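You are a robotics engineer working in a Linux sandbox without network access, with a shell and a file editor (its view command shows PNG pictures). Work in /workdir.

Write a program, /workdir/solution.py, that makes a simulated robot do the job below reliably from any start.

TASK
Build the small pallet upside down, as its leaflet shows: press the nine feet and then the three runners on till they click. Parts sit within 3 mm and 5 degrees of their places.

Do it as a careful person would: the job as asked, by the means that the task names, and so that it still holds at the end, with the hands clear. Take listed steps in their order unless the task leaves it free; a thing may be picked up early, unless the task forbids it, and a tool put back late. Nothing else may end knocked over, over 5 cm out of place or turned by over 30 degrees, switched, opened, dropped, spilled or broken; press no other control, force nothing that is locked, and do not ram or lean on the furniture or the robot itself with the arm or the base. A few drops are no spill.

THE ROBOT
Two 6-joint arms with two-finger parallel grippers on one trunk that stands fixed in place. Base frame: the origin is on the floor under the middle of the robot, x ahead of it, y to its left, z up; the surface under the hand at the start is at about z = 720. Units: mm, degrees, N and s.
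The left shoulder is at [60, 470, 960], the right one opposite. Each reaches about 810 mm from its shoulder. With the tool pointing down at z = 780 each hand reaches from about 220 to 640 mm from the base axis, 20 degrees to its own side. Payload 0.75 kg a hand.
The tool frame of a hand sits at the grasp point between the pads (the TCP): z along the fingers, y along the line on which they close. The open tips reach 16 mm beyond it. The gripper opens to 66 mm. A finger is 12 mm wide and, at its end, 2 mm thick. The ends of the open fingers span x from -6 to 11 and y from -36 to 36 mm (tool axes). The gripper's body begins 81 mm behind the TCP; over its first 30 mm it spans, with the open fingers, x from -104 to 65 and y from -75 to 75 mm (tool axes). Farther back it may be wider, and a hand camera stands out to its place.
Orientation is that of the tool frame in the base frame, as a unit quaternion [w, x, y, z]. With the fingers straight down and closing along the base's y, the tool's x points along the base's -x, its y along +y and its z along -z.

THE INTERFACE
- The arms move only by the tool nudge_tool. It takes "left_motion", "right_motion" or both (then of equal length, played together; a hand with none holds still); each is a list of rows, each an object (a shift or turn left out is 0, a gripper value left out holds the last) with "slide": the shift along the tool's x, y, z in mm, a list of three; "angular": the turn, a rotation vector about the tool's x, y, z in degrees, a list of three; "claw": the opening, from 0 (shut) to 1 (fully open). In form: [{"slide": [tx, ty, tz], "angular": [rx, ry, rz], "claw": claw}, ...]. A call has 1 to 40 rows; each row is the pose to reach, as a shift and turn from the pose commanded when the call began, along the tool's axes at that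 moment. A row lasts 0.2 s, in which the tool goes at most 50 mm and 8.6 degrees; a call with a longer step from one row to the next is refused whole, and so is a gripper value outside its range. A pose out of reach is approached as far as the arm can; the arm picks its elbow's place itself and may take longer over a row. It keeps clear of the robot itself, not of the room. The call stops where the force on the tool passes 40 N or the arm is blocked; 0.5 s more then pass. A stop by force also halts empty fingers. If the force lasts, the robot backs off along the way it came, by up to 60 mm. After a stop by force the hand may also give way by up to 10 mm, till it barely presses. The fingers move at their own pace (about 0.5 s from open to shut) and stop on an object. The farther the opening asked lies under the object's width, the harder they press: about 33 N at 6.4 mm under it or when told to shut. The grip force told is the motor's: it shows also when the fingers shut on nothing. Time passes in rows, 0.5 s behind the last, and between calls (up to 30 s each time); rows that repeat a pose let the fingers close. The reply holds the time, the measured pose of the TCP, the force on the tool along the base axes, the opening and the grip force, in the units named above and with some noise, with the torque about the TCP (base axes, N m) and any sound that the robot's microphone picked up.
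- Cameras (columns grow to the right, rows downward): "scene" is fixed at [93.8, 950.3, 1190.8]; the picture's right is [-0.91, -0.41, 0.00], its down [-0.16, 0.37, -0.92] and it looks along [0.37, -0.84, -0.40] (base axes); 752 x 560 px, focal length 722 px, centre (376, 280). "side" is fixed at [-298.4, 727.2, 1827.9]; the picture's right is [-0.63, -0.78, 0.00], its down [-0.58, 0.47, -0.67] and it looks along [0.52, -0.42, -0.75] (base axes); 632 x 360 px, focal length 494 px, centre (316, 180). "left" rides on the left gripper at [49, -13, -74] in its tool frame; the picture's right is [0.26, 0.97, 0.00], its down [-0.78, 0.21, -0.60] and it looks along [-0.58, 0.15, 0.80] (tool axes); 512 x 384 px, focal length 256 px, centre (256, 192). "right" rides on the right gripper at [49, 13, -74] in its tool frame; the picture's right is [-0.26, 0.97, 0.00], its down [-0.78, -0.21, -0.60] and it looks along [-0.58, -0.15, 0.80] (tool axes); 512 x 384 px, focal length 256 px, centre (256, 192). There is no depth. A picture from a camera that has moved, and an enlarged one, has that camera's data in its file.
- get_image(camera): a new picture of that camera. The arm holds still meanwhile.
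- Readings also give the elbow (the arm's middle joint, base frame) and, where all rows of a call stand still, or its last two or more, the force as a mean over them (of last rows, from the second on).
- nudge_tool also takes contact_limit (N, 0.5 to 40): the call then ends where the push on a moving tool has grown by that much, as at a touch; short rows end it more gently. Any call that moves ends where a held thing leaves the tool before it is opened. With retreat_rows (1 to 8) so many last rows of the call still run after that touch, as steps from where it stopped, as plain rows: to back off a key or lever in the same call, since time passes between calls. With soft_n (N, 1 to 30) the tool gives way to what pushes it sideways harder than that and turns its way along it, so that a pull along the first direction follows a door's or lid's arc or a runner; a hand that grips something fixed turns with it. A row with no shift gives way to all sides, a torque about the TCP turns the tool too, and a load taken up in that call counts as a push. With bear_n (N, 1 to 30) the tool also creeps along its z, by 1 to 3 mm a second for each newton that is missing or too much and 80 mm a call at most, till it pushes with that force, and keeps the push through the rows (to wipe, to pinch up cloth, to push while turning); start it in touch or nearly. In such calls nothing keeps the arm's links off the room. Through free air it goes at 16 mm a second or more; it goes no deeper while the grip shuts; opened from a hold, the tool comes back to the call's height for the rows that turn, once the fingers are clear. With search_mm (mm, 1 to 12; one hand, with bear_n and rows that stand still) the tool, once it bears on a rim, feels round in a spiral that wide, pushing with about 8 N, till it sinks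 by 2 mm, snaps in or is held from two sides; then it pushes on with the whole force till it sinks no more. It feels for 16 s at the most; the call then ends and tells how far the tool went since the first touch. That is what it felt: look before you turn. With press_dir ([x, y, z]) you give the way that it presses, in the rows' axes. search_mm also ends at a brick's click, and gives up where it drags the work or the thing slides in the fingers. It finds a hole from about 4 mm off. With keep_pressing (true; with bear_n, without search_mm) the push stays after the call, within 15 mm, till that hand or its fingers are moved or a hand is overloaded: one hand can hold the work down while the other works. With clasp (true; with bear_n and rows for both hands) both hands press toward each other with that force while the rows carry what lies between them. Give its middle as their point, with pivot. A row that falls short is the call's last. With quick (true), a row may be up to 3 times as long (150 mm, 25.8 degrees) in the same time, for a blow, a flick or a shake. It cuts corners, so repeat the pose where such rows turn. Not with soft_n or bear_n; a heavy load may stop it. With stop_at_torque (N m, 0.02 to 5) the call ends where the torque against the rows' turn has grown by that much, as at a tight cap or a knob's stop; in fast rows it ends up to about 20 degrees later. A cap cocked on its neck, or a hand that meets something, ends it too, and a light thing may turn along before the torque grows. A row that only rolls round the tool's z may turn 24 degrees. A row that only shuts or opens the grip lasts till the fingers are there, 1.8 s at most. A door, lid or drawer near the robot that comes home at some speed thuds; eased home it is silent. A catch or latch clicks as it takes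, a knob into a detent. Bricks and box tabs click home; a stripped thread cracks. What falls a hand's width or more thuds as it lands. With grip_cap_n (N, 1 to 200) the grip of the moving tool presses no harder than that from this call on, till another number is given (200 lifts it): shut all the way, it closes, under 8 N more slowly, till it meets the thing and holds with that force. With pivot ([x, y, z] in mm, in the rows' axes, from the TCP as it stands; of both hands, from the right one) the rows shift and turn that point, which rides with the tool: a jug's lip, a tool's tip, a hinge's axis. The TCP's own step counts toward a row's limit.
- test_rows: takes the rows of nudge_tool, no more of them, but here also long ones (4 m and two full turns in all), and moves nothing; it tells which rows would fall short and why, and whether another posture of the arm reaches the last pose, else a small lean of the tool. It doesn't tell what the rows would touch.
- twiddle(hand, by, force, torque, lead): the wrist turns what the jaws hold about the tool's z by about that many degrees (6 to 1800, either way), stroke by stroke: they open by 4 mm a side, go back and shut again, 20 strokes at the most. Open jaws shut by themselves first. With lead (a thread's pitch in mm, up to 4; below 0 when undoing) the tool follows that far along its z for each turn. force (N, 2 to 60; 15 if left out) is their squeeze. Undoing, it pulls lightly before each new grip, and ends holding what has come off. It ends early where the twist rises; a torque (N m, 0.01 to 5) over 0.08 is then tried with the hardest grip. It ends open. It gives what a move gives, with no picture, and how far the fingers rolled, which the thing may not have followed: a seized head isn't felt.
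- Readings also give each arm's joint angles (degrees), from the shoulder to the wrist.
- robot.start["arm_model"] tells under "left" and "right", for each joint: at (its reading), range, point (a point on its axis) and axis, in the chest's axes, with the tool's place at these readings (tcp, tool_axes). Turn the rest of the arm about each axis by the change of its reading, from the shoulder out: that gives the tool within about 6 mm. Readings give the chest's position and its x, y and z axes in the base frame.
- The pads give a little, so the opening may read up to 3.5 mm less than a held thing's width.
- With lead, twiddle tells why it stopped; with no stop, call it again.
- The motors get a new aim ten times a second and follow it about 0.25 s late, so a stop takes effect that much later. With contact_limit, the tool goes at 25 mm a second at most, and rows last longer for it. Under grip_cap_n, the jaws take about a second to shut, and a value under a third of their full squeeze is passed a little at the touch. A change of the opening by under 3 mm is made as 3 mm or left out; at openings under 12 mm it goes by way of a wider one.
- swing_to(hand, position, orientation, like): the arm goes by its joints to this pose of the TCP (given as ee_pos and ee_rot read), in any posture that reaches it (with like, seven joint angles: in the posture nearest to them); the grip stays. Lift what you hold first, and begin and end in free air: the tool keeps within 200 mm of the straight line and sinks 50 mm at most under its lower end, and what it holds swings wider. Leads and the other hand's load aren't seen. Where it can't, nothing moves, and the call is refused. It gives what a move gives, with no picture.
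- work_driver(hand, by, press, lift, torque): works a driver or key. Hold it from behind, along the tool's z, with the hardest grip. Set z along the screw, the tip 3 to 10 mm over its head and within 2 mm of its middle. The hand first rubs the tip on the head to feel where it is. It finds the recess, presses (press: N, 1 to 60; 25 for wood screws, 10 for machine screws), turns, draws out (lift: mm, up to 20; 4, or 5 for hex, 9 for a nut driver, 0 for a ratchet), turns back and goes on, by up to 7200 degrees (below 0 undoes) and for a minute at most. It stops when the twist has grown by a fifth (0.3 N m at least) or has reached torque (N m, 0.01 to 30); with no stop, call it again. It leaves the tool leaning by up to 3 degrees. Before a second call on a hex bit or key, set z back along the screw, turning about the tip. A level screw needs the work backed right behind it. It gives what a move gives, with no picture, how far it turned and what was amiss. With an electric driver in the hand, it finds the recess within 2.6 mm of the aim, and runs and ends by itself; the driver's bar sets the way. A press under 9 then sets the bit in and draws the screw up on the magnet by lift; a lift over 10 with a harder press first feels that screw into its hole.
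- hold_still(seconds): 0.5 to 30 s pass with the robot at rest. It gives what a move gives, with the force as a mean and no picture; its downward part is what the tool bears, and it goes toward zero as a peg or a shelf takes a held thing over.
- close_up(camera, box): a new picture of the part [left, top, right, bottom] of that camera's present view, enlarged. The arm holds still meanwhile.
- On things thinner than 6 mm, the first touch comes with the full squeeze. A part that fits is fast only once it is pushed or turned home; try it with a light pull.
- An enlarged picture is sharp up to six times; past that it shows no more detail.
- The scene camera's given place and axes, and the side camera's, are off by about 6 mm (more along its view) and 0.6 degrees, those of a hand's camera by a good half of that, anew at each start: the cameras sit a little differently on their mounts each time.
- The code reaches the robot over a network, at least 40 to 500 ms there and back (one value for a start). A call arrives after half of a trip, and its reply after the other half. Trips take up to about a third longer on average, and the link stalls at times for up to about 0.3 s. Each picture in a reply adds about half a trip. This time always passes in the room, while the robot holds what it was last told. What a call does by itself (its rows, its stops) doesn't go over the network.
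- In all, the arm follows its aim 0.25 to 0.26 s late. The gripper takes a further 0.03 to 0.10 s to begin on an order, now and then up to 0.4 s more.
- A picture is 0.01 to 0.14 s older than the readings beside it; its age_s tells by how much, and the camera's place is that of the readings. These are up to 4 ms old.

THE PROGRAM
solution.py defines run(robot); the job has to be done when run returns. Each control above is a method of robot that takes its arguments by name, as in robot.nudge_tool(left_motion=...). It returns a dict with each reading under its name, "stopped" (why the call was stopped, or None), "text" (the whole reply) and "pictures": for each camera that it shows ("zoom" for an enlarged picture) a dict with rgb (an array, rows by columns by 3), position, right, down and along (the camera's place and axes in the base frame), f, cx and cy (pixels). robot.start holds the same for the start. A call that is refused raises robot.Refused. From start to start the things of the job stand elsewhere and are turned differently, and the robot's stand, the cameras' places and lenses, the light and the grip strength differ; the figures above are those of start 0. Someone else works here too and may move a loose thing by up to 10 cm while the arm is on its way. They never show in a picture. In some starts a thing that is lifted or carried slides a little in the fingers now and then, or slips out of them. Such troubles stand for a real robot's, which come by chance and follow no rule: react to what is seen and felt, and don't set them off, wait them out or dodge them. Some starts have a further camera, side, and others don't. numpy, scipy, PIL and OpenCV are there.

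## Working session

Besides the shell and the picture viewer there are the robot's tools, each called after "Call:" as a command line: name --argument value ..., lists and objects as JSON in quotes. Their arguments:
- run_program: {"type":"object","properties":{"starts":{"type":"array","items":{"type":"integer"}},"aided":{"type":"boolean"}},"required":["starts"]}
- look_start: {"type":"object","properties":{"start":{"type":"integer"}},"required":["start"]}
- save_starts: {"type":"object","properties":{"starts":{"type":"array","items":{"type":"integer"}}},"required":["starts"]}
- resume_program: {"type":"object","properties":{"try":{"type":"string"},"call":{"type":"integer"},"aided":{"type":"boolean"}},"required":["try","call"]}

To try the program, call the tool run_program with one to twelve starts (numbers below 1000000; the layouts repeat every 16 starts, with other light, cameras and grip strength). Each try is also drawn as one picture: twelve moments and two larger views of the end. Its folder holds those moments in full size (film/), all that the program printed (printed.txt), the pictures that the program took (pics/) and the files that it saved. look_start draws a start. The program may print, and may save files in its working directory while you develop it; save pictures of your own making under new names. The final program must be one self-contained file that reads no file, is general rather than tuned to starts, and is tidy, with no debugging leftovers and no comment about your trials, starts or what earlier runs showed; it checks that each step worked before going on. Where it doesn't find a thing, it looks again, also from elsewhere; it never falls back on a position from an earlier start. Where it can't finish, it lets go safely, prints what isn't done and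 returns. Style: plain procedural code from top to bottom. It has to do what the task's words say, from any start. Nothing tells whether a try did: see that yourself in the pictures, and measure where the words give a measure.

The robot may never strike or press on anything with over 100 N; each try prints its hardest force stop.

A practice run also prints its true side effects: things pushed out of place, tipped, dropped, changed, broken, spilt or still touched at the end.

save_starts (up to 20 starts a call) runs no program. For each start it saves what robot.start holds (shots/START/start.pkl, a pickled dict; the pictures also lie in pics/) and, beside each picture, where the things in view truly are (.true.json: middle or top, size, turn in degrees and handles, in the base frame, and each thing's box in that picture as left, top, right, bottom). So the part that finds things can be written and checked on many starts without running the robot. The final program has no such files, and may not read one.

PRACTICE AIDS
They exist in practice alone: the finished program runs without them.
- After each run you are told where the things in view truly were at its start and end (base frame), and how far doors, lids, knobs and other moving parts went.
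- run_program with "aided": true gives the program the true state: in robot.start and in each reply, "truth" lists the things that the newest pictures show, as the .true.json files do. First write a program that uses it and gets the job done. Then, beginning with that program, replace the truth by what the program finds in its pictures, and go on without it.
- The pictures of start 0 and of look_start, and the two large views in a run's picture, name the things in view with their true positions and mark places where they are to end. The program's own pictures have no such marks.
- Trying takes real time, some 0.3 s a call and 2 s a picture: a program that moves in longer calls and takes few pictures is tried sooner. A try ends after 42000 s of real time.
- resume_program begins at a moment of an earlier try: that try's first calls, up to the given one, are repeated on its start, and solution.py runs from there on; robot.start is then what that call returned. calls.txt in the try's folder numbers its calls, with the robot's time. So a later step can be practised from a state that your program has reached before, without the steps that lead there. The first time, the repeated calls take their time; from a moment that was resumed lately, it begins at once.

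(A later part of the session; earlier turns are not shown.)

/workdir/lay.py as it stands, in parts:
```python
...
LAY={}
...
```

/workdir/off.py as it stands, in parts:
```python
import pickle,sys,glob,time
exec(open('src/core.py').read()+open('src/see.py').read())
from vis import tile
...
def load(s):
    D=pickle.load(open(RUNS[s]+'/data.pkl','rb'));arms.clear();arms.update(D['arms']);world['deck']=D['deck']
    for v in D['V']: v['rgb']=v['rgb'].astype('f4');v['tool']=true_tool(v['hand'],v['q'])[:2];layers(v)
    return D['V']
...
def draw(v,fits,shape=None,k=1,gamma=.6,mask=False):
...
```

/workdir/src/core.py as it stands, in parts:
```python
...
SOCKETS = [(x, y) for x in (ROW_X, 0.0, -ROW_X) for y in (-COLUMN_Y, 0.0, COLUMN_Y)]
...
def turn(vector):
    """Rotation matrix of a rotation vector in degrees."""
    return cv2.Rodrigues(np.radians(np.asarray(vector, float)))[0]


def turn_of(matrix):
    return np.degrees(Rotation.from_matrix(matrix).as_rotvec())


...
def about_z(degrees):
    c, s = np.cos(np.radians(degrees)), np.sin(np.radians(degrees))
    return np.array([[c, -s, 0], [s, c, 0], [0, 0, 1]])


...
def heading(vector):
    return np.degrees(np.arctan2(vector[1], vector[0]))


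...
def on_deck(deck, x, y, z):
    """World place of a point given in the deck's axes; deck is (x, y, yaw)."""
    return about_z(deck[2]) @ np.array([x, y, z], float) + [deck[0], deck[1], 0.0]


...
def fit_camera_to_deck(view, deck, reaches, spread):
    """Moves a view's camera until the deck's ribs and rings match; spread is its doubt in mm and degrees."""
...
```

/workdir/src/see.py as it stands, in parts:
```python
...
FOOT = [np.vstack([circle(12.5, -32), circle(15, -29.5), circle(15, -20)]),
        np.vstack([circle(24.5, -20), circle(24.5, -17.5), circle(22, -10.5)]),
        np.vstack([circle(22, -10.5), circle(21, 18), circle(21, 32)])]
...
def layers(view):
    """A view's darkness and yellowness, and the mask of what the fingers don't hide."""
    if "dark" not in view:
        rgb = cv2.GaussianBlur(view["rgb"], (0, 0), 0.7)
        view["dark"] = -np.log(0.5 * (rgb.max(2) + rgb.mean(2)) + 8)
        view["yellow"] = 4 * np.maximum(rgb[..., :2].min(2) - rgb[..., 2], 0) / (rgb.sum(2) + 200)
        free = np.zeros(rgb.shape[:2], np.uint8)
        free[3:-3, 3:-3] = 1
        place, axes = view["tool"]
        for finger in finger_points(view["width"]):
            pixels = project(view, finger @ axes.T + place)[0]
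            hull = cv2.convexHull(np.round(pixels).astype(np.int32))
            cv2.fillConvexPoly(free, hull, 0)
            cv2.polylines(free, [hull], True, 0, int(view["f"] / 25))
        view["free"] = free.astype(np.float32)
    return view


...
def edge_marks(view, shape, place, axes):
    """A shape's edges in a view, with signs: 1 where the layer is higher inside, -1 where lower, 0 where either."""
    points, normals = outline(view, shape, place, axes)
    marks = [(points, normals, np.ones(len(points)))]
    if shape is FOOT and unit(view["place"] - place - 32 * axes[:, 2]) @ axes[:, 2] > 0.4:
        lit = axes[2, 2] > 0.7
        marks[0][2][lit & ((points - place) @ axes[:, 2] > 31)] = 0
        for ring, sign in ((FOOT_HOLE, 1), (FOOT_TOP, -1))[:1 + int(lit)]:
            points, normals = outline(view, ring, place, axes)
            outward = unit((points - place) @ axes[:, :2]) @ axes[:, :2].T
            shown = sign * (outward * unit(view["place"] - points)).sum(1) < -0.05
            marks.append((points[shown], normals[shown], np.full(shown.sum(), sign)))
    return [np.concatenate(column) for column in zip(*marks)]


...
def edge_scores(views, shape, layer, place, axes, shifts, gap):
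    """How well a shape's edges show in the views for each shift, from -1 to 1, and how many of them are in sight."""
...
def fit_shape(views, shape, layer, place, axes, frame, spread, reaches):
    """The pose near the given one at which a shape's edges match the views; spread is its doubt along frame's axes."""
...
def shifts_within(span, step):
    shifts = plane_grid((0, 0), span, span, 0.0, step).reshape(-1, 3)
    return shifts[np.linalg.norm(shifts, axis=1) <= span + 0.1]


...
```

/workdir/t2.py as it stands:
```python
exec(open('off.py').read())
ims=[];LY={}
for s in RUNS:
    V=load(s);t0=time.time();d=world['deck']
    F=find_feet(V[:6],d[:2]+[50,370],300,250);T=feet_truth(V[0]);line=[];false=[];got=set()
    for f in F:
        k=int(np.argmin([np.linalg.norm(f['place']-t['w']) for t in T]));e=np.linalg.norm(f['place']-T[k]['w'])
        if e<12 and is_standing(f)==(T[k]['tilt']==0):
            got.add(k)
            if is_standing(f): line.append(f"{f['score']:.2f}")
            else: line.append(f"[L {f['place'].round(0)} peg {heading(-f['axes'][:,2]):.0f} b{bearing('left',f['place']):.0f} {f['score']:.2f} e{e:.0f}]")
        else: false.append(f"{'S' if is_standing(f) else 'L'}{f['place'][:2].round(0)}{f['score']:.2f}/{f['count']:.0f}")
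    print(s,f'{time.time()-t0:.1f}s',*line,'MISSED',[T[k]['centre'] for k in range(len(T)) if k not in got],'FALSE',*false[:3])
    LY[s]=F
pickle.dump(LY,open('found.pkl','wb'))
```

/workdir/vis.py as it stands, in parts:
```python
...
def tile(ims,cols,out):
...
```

View /workdir/v/a.png

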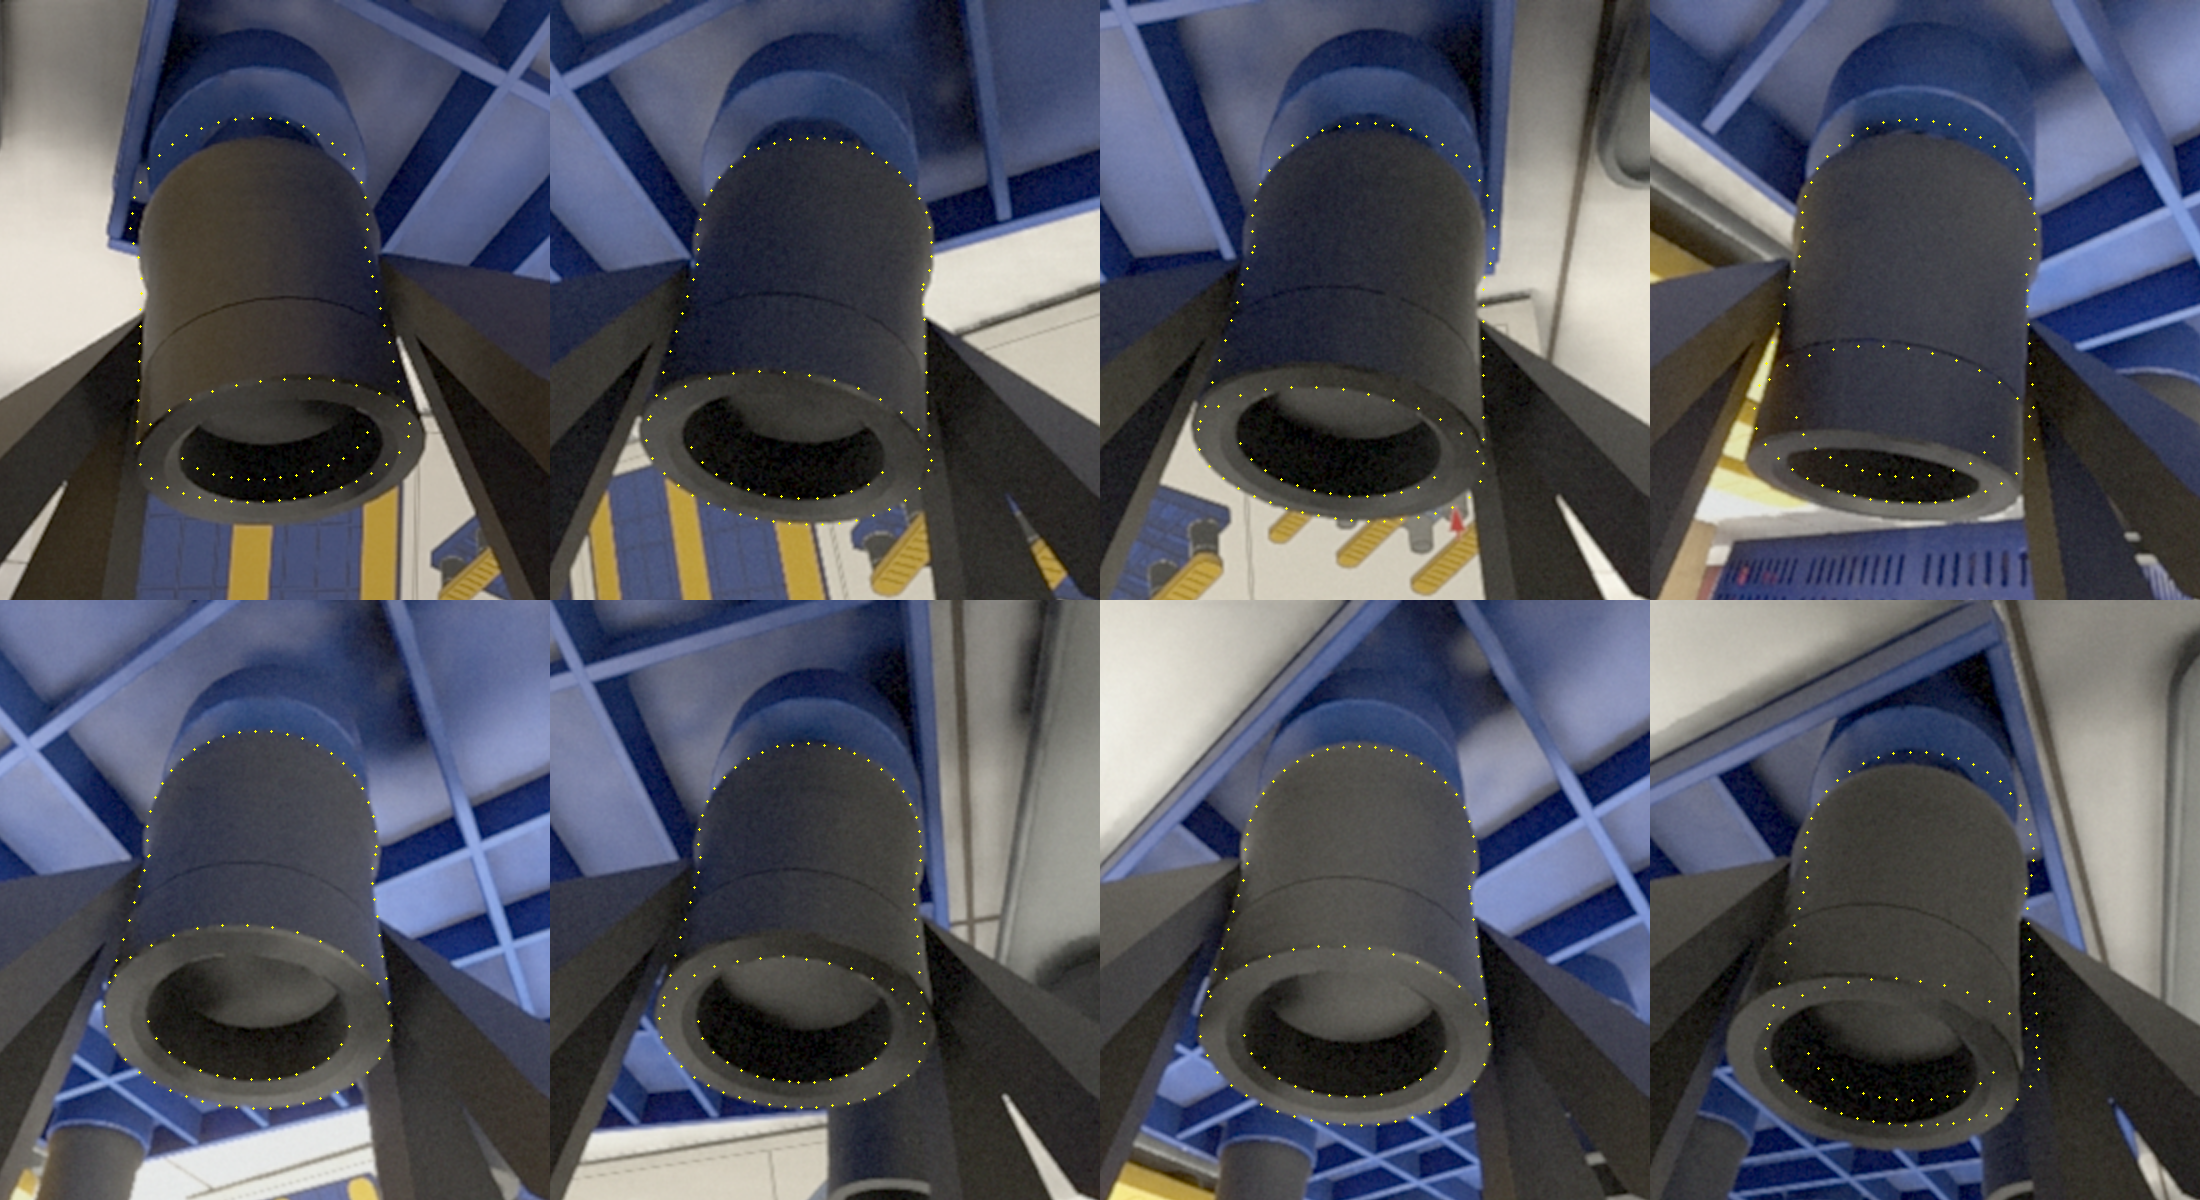

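```bash
cd /workdir && python - <<'EOF'
s=open('src/see.py').read()
s=s.replace('''view["dark"] = -np.log(0.5 * (rgb.max(2) + rgb.mean(2)) + 8)''','''bluish = np.maximum(cv2.GaussianBlur(rgb[..., 2] - 1.15 * rgb[..., 0], (0, 0), 0.8) - 3, 0)
        view["dark"] = -np.log(rgb.mean(2) + 2 * bluish + 8)''')
s+='''

def fit_held_foot(view, place, axes):
    """The pose of a held foot, which may have slid or turned between the pads from the given pose."""
    grasp, frame = view["tool"]
    shifts, tries = shifts_within(12, 2.0)[:, [0, 2, 1]] @ frame.T, []
    for angle in range(-24, 25, 4):
        swing = turn(angle * frame[:, 1])
        turned = grasp + swing @ (place - grasp)
        scores = edge_scores([view], FOOT, "dark", turned, swing @ axes, shifts, 1.2)[0]
        tries.append((scores.max(), angle, turned + shifts[scores.argmax()], swing @ axes))
    fits = [fit_shape([view], FOOT, "dark", p, a, frame, (8, 2, 8, 2, 10, 2), (2.5, 2, 1.5, 1, 1))
            for _, _, p, a in sorted(tries, reverse=True)[:4]]
    return max(fits, key=lambda fit: fit["score"])
'''
open('src/see.py','w').write(s)
EOF
cat > t4.py <<'EOF'
exec(open('off.py').read())
ims=[];rng=np.random.default_rng(0)
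for n in [0,1,2,3,4,5,7,8,6]:
    v=pickle.load(open(f'runs/008_start8/f{n}_over.pkl','rb'));v['rgb']=v['rgb'].astype('f4');layers(v)
    p,R=v['tool'];fr=about_z(heading(R[:,1])-90)
    out=[]
    for k in range(4):
        d=(rng.uniform(-1,1,3)*[6,0,6] if k else np.zeros(3));a=rng.uniform(-10,10) if k else 0
        f=fit_held_foot(v,p+[0,0,-14]+fr@d,turn(fr@[0,a,0]))
        out.append(np.r_[fr.T@(f['place']-32*f['axes'][:,2]-p),fr.T@turn_of(f['axes']),f['score']][[0,1,2,3,4,6]])
        if k==0: ims.append(draw(v,[f],k=2)[:600,250:800])
    print(n,*out)
tile(ims[:8],4,'v/a.png')
EOF
python t4.py; python t2.py | cut -c1-250
```

```text
0 [ -0.66  -0.86 -43.02  -0.91   0.4    0.64] [ -0.61  -0.87 -43.03  -0.9    0.3    0.64] [ -0.61  -0.86 -43.01  -0.87   0.27   0.63] [ -0.6   -0.85 -43.01  -0.85   0.25   0.63]
1 [ -0.18   1.32 -44.35   1.91  -1.11   0.67] [ -0.15   1.33 -44.36   1.92  -1.14   0.66] [ -0.17   1.32 -44.35   1.92  -1.14   0.66] [ -0.15   1.34 -44.37   1.92  -1.09   0.67]
2 [ -2.1    1.14 -44.32   1.92  -0.3    0.76] [ -2.47   0.46 -49.99  -0.34   7.17   0.72] [ -2.1    1.16 -44.31   1.95  -0.31   0.76] [ -3.08   1.14 -44.52   1.53   2.79   0.76]
3 [ -6.24  -0.25 -41.87  -0.19  14.09   0.68] [ -1.21  -0.38 -45.25  -0.34   7.29   0.66] [ -6.63  -0.34 -41.63  -0.51  15.22   0.69] [ -6.44  -0.23 -41.74  -0.06  14.53   0.67]
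4 [ -2.37   0.22 -47.24   0.23  -0.79   0.67] [ -2.38   0.22 -47.24   0.25  -0.76   0.67] [ -2.38   0.24 -47.24   0.27  -0.76   0.67] [ -2.4    0.23 -47.23   0.27  -0.76   0.67]
5 [ -1.35   0.46 -49.09   0.15   3.49   0.71] [ -1.36   0.46 -49.07   0.15   3.48   0.71] [ -1.36   0.46 -49.08   0.14   3.49   0.71] [ -1.35   0.46 -49.07   0.14   3.47   0.71]
7 [ -1.48  -0.45 -44.53  -0.41  -0.87   0.74] [ -1.48  -0.43 -44.52  -0.4   -0.88   0.74] [ -1.49  -0.41 -44.53  -0.36  -0.84   0.74] [ -1.48  -0.43 -44.56  -0.38  -0.82   0.74]
8 [  0.36   0.23 -40.47   1.47  -0.84   0.65] [  0.35   0.19 -40.44   1.39  -0.88   0.65] [  0.34   0.23 -40.45   1.43  -0.86   0.64] [  0.32   0.27 -40.44   1.55  -0.81   0.64]
6 [ 10.37   0.58 -40.64  -0.23 -20.21   0.17] [-33.19  -0.16 -29.     0.    27.7    0.23] [ 14.4    0.65 -50.4    0.09 -17.54   0.2 ] [ 16.13   0.19 -53.05   0.4  -18.18   0.14]
1 5.2s 0.84 0.81 0.79 0.79 0.77 0.76 0.69 [L [268. 513. 743.] peg 92 b12 0.90 e4] [L [600. 420. 744.] peg -115 b-5 0.85 e3] MISSED [] FALSE
12 6.0s 0.85 0.85 0.82 0.82 0.81 0.80 0.80 [L [702. 198. 743.] peg 64 b-23 0.91 e3] [L [566. 340. 747.] peg -138 b-14 0.72 e2] MISSED [] FALSE
0 6.5s 0.82 0.82 0.79 0.79 0.78 0.78 0.75 0.75 [L [619. 448. 744.] peg -26 b-2 0.94 e3] MISSED [] FALSE
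10 7.1s 0.88 0.83 0.80 0.80 0.78 0.77 0.77 0.74 [L [721. 364. 743.] peg 40 b-9 0.87 e3] MISSED [] FALSE L[826. 108.]0.55/143
11 6.1s 0.85 0.83 0.82 0.82 0.80 0.80 0.78 [L [647. 293. 744.] peg -47 b-17 0.86 e2] [L [584. 398. 748.] peg 8 b-8 0.78 e2] MISSED [] FALSE
14 5.4s 0.83 0.82 0.81 0.81 0.77 0.76 0.76 0.74 [L [597. 361. 743.] peg 137 b-11 0.92 e2] MISSED [] FALSE
15 4.2s 0.81 0.81 0.80 0.77 0.76 0.75 0.75 [L [653. 366. 743.] peg -121 b-10 0.91 e4] [L [587. 499. 749.] peg -118 b3 0.66 e4] MISSED [] FALSE
4 4.5s 0.86 0.84 0.83 0.83 0.82 0.80 0.79 0.70 [L [631. 344. 744.] peg 31 b-12 0.94 e1] MISSED [] FALSE
5 5.2s 0.83 0.80 0.79 0.78 0.77 0.75 0.63 [L [605. 375. 743.] peg 99 b-10 0.87 e1] [L [520. 487. 746.] peg -13 b2 0.76 e2] MISSED [] FALSE
6 5.1s 0.83 0.82 0.82 0.81 0.77 0.77 0.73 0.73 [L [654. 337. 744.] peg 66 b-13 0.93 e2] MISSED [] FALSE
7 6.0s 0.84 0.82 0.81 0.81 0.80 0.78 0.76 [L [650. 368. 744.] peg 3 b-10 0.91 e2] [L [311. 530. 744.] peg 45 b13 0.90 e2] MISSED [] FALSE
9 5.4s 0.85 0.84 0.83 0.80 0.80 0.79 0.79 0.78 [L [658. 456. 744.] peg -115 b-1 0.89 e3] MISSED [] FALSE
```

View /workdir/v/a.png

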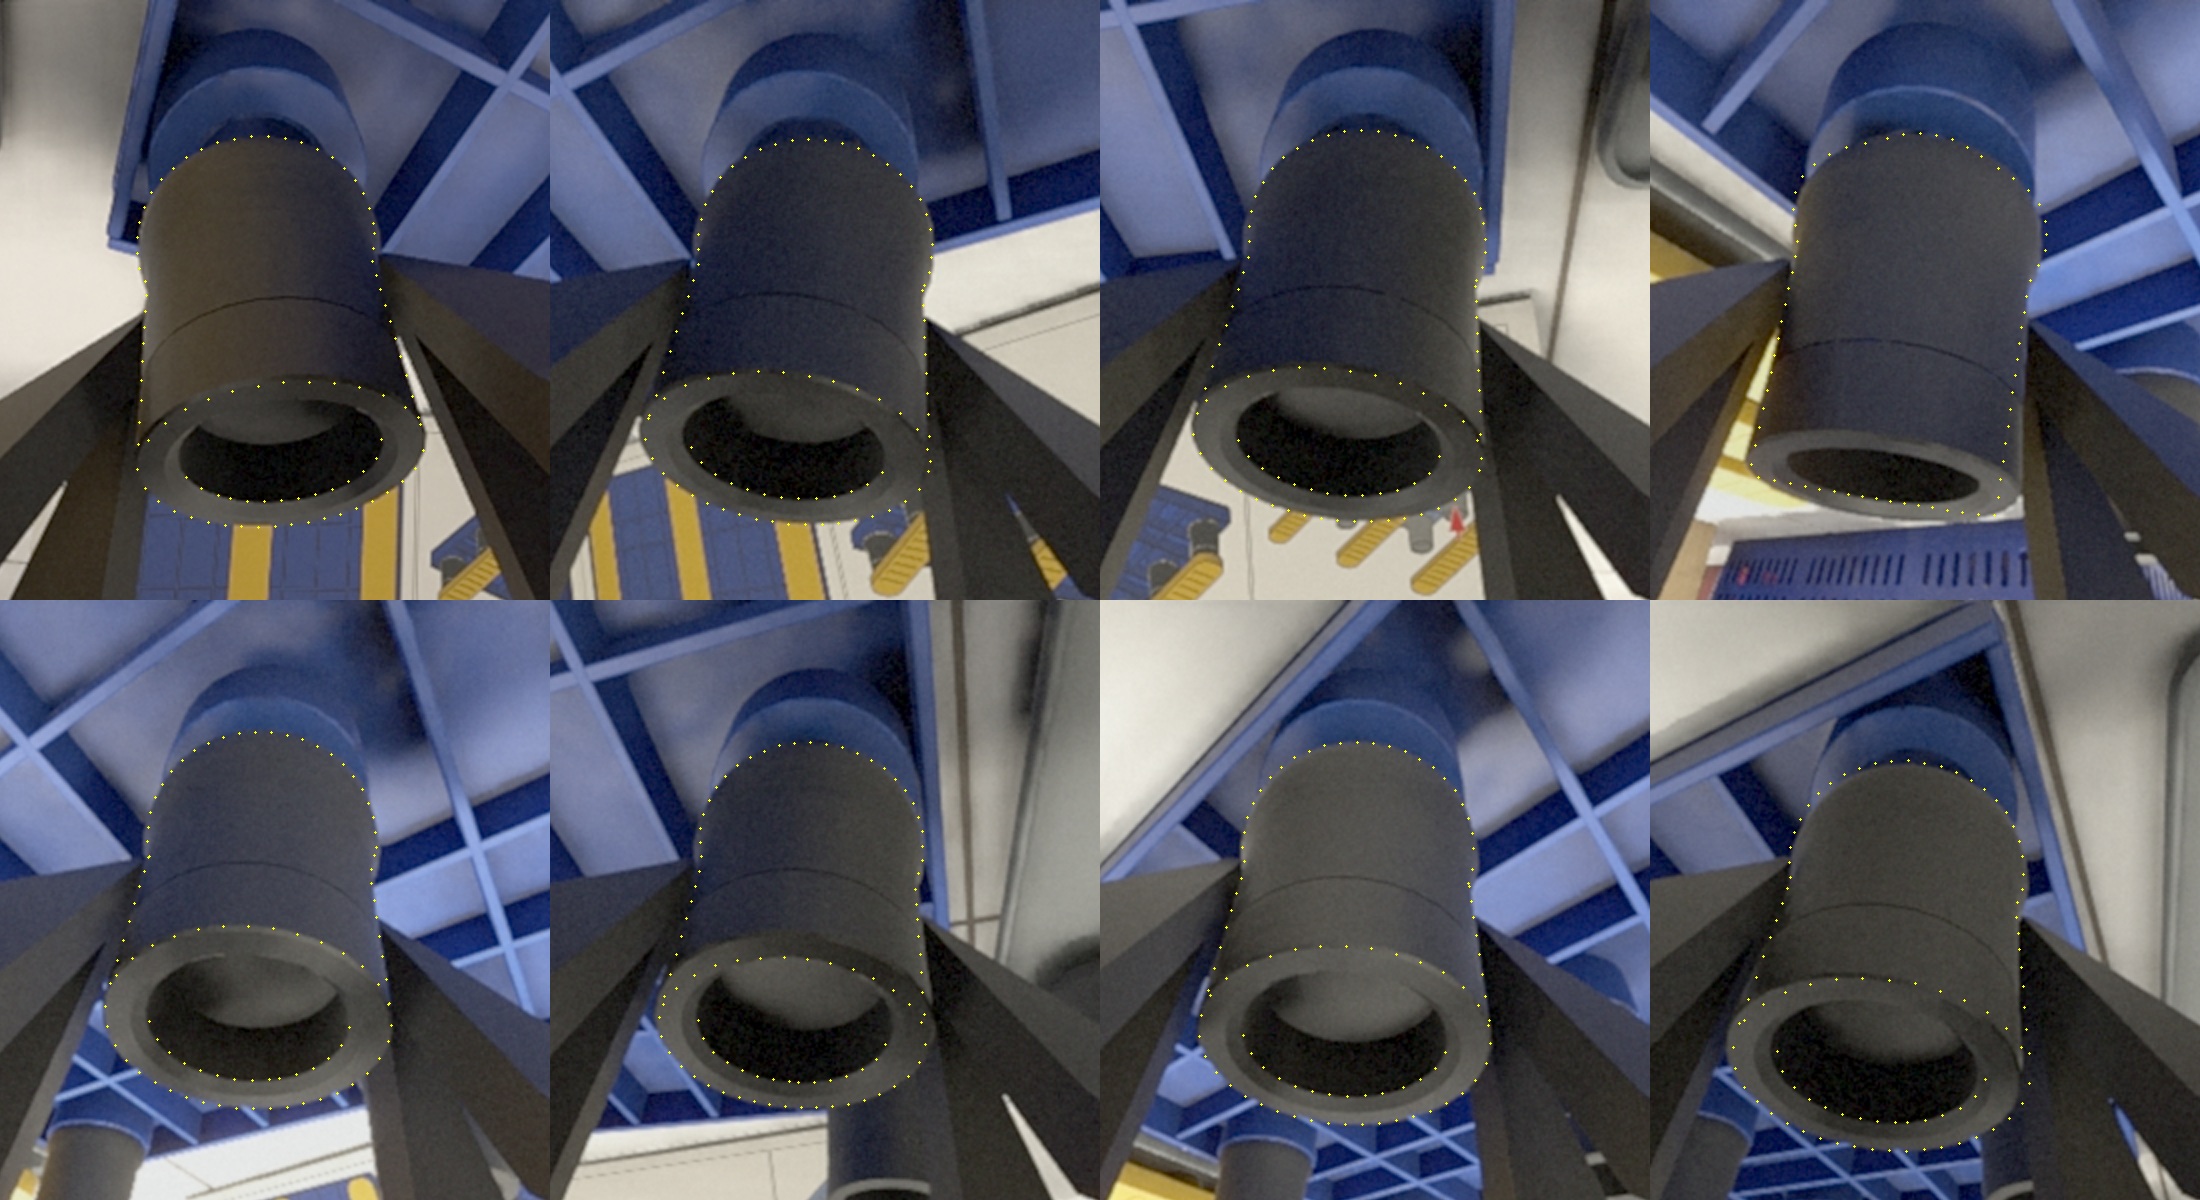

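```bash
cd /workdir && python - <<'EOF'
s=open('src/see.py').read()
s=s.replace("@ axes[:, 2] > 0.4:","@ axes[:, 2] > 0.2:")
i=s.index('def fit_held_foot')
s=s[:i]+'''def fit_held_foot(view, place, axes):
    """The pose of a held foot, which may have slid or turned between the pads from the given pose."""
    grasp, frame = view["tool"]
    shifts, fits = shifts_within(12, 1.5)[:, [0, 2, 1]] @ frame.T, []
    for angle in range(-24, 25, 4):
        swing = turn(angle * frame[:, 1])
        turned = grasp + swing @ (place - grasp)
        scores = edge_scores([view], FOOT, "dark", turned, swing @ axes, shifts, 1.0)[0]
        fits.append(fit_shape([view], FOOT, "dark", turned + shifts[scores.argmax()], swing @ axes, frame,
                              (8, 2, 8, 2, 10, 2), (2.5, 2, 1.5, 1, 1)))
    return max(fits, key=lambda fit: fit["score"] * fit["count"] - 0.3 * np.linalg.norm(turn_of(fit["axes"] @ axes.T)))
'''
open('src/see.py','w').write(s)
EOF
python t4.py; python t2.py | cut -c1-250
cat > t5.py <<'EOF'
exec(open('off.py').read())
for n in ['f0','f1','f2','f3','f4','f5','f6','f7','f8','r0','r1','r2']:
    v=pickle.load(open(f'runs/008_start8/{n}_over.pkl','rb'));v['rgb']=v['rgb'].astype('f4');layers(v)
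    p,R=v['tool'];out=[]
    for d in ([0,0,0],[4,-3,1],[-4,4,-1]):
        f=fit_camera_to_deck(v,v['deck']+d,(9,6,4,2.5,2),(6,1.0))
        sw=v['axes']@f['axes'].T
        k=int(n[1]); sx,sy=SOCKETS[k] if n[0]=='f' else (0,(-168,0,168)[k])
        s=on_deck(v['deck']+d,sx,sy,746); seen=v['place']+sw@(s-f['place'])
        out+= [seen-on_deck(v['deck'],sx,sy,746),turn_of(sw)+[0,0,d[2]]]
    print(n,f['matches'],f['ring_matches'],round(f['share'],2),*out)
EOF
python t5.py
```

```text
0 [ -0.52  -0.72 -42.98  -0.5   -0.18   0.63] [ -0.61  -0.84 -43.02  -0.86   0.27   0.63] [ -2.52  -0.71 -42.92   0.05   5.2    0.64] [ -0.6   -0.86 -43.02  -0.87   0.26   0.63]
1 [ -0.19   1.33 -44.36   1.93  -1.08   0.67] [ -0.19   1.33 -44.36   1.92  -1.06   0.67] [ -0.16   1.34 -44.37   1.93  -1.09   0.67] [ -1.57   1.31 -44.4    1.67   2.35   0.68]
2 [ -3.14   1.11 -44.51   1.5    2.87   0.76] [ -3.11   1.12 -44.52   1.48   2.87   0.76] [ -2.11   1.17 -44.31   1.96  -0.31   0.76] [ -2.09   1.16 -44.3    1.95  -0.33   0.76]
3 [  1.16   0.38 -43.13   0.47  -0.4    0.72] [  1.16   0.36 -43.14   0.46  -0.41   0.72] [  1.15   0.37 -43.14   0.46  -0.39   0.72] [  1.16   0.38 -43.14   0.47  -0.38   0.72]
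4 [ -2.41   0.23 -47.23   0.27  -0.74   0.67] [ -2.37   0.25 -47.23   0.28  -0.77   0.67] [ -2.4    0.23 -47.22   0.26  -0.78   0.67] [ -2.38   0.21 -47.22   0.26  -0.77   0.67]
5 [ -1.35   0.46 -49.09   0.15   3.49   0.71] [ -1.35   0.46 -49.09   0.14   3.48   0.71] [ -1.35   0.48 -49.1    0.18   3.5    0.71] [ -1.36   0.46 -49.07   0.14   3.47   0.71]
7 [ -1.48  -0.42 -44.54  -0.37  -0.84   0.74] [ -1.48  -0.43 -44.54  -0.38  -0.84   0.74] [ -1.48  -0.43 -44.53  -0.38  -0.86   0.74] [ -1.49  -0.45 -44.54  -0.4   -0.83   0.74]
8 [ -0.17   0.1  -36.59   1.1   -3.49   0.68] [ -5.79   0.25 -37.55   0.32  15.6    0.64] [  0.36   0.22 -40.46   1.43  -0.86   0.64] [ -5.38  -0.07 -34.64  -0.07  13.68   0.59]
6 [ 14.44   0.89 -50.55   0.19 -17.53   0.19] [  3.63  -0.47 -42.61  -0.18   2.04   0.13] [ -4.5   -0.8  -32.41  -0.26   9.63   0.09] [ -6.82  -0.01 -56.36  -0.17   1.97   0.08]
1 5.2s 0.84 0.81 0.79 0.79 0.77 0.76 0.69 [L [268. 513. 743.] peg 92 b12 0.91 e4] [L [600. 420. 744.] peg -115 b-5 0.85 e3] MISSED [] FALSE
12 6.1s 0.85 0.85 0.82 0.82 0.81 0.80 0.80 [L [702. 198. 743.] peg 64 b-23 0.91 e3] [L [566. 340. 747.] peg -138 b-14 0.72 e2] MISSED [] FALSE
0 6.6s 0.82 0.82 0.79 0.79 0.78 0.78 0.75 0.75 [L [619. 448. 744.] peg -26 b-2 0.93 e3] MISSED [] FALSE
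10 7.4s 0.88 0.83 0.80 0.80 0.78 0.77 0.77 0.74 [L [721. 364. 743.] peg 40 b-9 0.88 e3] MISSED [] FALSE L[826. 108.]0.55/143
11 6.1s 0.85 0.83 0.82 0.82 0.80 0.80 0.78 [L [647. 293. 744.] peg -47 b-17 0.84 e2] [L [583. 398. 748.] peg 8 b-8 0.79 e3] MISSED [] FALSE
14 5.5s 0.83 0.82 0.81 0.81 0.77 0.76 0.76 0.74 [L [597. 361. 743.] peg 137 b-11 0.92 e2] MISSED [] FALSE
15 4.3s 0.81 0.81 0.80 0.77 0.76 0.75 0.75 [L [653. 366. 743.] peg -121 b-10 0.91 e4] [L [587. 499. 749.] peg -118 b3 0.66 e4] MISSED [] FALSE
4 4.6s 0.86 0.84 0.83 0.83 0.82 0.80 0.79 0.70 [L [631. 344. 744.] peg 31 b-12 0.94 e1] MISSED [] FALSE
5 5.3s 0.83 0.80 0.79 0.78 0.77 0.75 0.63 [L [605. 375. 743.] peg 99 b-10 0.87 e1] [L [520. 487. 746.] peg -13 b2 0.77 e2] MISSED [] FALSE
6 5.2s 0.83 0.82 0.82 0.81 0.77 0.77 0.73 0.73 [L [654. 337. 743.] peg 66 b-13 0.93 e2] MISSED [] FALSE
7 6.3s 0.84 0.82 0.81 0.81 0.80 0.78 0.76 [L [310. 529. 744.] peg 45 b13 0.91 e2] [L [650. 368. 744.] peg 3 b-10 0.91 e2] MISSED [] FALSE
9 5.7s 0.85 0.84 0.83 0.80 0.80 0.79 0.79 0.78 [L [658. 456. 744.] peg -115 b-1 0.89 e3] MISSED [] FALSE
f0 57 18 0.9 [-0.51 -0.16  0.95] [-0.02  0.03 -0.04] [-0.38 -0.02  0.55] [0.11 0.21 0.05] [-0.63 -0.25  1.26] [-0.13 -0.13 -0.12]
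f1 67 15 0.68 [-0.01  1.31  0.57] [-0.05 -0.12  0.32] [-0.05  1.3   0.56] [-0.05 -0.13  0.35] [0.02 1.31 0.58] [-0.05 -0.12  0.29]
f2 49 15 0.96 [-1.18  1.    0.81] [-0.12 -0.08  0.39] [-1.25  1.02  0.93] [-0.07 -0.12  0.46] [-1.1   0.98  0.69] [-0.19 -0.    0.3 ]
f3 68 21 0.86 [0.74 0.01 0.25] [-0.1   0.18 -0.06] [ 0.77 -0.04  0.18] [-0.06  0.16 -0.03] [0.72 0.09 0.31] [-0.16  0.2  -0.11]
f4 136 11 0.76 [ 0.19  0.44 -0.01] [ 0.01 -0.11  0.45] [ 0.19  0.44 -0.01] [ 0.01 -0.11  0.46] [ 0.19  0.46 -0.  ] [-0.   -0.1   0.44]
f5 71 17 0.96 [-1.86  0.76  0.67] [ 0.13 -0.17  0.49] [-1.91  0.81  0.83] [ 0.19 -0.2   0.53] [-1.8   0.72  0.51] [ 0.06 -0.13  0.45]
f6 128 45 0.93 [ 1.36 -0.23 -0.43] [ 0.05 -0.08  0.3 ] [ 1.39 -0.26 -0.48] [ 0.14 -0.06  0.31] [ 1.35 -0.2  -0.39] [ 0.01 -0.08  0.29]
f7 164 15 0.76 [-0.68 -0.15  0.14] [-0.    0.06  0.22] [-0.7  -0.17  0.16] [0.01 0.08 0.23] [-0.69 -0.12  0.16] [-0.01  0.08  0.21]
f8 107 19 0.85 [0.74 1.45 0.39] [ 0.01  0.12 -0.39] [0.73 1.36 0.27] [ 0.01  0.08 -0.37] [0.77 1.54 0.45] [-0.01  0.15 -0.44]
r0 50 2 0.57 [-0.42  0.66 -0.07] [0.14 0.01 0.  ] [-0.02  0.65 -0.41] [0.31 0.17 0.13] [-0.9   0.74  0.43] [-0.12 -0.14 -0.17]
r1 138 7 0.7 [-3.58  8.61  0.41] [ 0.02 -0.03  3.19] [ 2.69  0.01 -5.01] [-0.36 -1.96  1.24] [-3.57  8.67  0.35] [ 0.   -0.1   3.19]
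r2 63 2 0.48 [ 1.48 -4.93 -3.11] [ 0.93 -1.09  2.02] [  4.36 -10.92  -7.81] [ 2.2  -2.8   3.31] [-1.    1.07  1.2 ] [-0.56  0.71  0.5 ]
```

```bash
cd /workdir && cat > t6.py <<'EOF'
exec(open('lay.py').read().split("if __name__")[0])
for s,T in LAY.items():
    d=[t for t in T if t['name']=='pallet deck'][0]
    print(s,[(t['name'][-7:],np.array(t['centre'])-[*d['centre'][:2],0],t['size'],t['yaw']) for t in T if t['name'] in('pallet leaflet','foot tray','barcode reader')])
EOF
python t6.py | sed 's/array//g; s/\.0//g'; cat > t7.py <<'EOF'
exec(open('off.py').read())
V=load(12);ims=[]
for v in V[:6]:
    ims.append((255*(v['rgb']/255.)**.6).astype('u1'))
tile(ims,3,'v/a.png')
from PIL import Image
tile([np.array(Image.open(glob.glob(f'shots/{s}/pics/*scene.png')[0]).convert('RGB'))[20:420,0:560] for s in (12,10,9,15,1,5)],3,'v/b.png')
EOF
python t7.py
```

```text
0 [('ot tray', ([ 24., 340., 725.]), [225, 270, 11], -90), ('leaflet', ([332.,  86., 853.]), [420, 193, 265], -85)]
1 [('ot tray', ([-26., 345., 725.]), [225, 270, 11], -90), ('leaflet', ([279.,  37., 853.]), [420, 193, 265], -90)]
2 [('ot tray', ([  8., 341., 725.]), [225, 270, 11], -92), ('leaflet', ([333.,  26., 853.]), [420, 193, 265], -90)]
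3 [('ot tray', ([-23., 341., 725.]), [225, 270, 11], -91)]
4 [('ot tray', ([-16., 345., 725.]), [225, 270, 11], -90)]
5 [('ot tray', ([-27., 353., 725.]), [225, 270, 11], -91), ('leaflet', ([295.,  34., 853.]), [420, 193, 265], -89)]
6 [('ot tray', ([-35., 352., 725.]), [225, 270, 11], -94), ('leaflet', ([274.,  34., 853.]), [420, 193, 265], -90)]
7 [('ot tray', ([ -9., 344., 725.]), [225, 270, 11], -90)]
8 [('ot tray', ([ 12., 347., 725.]), [225, 270, 11], -96)]
9 [('ot tray', ([ -2., 345., 725.]), [225, 270, 11], -90)]
10 [('ot tray', ([ 16., 346., 725.]), [225, 270, 11], -90), (' reader', ([-74., 666., 742.]), [151, 62, 44], -30)]
11 [('ot tray', ([  5., 349., 725.]), [225, 270, 11], -90)]
12 [('ot tray', ([-12., 352., 725.]), [225, 270, 11], -90)]
13 [('ot tray', ([-22., 343., 725.]), [225, 270, 11], -90)]
14 [('ot tray', ([-19., 340., 725.]), [225, 270, 11], -93), (' reader', ([-105.,  660.,  742.]), [151, 62, 44], -30)]
15 [('ot tray', ([-13., 330., 725.]), [225, 270, 11], -90)]
```

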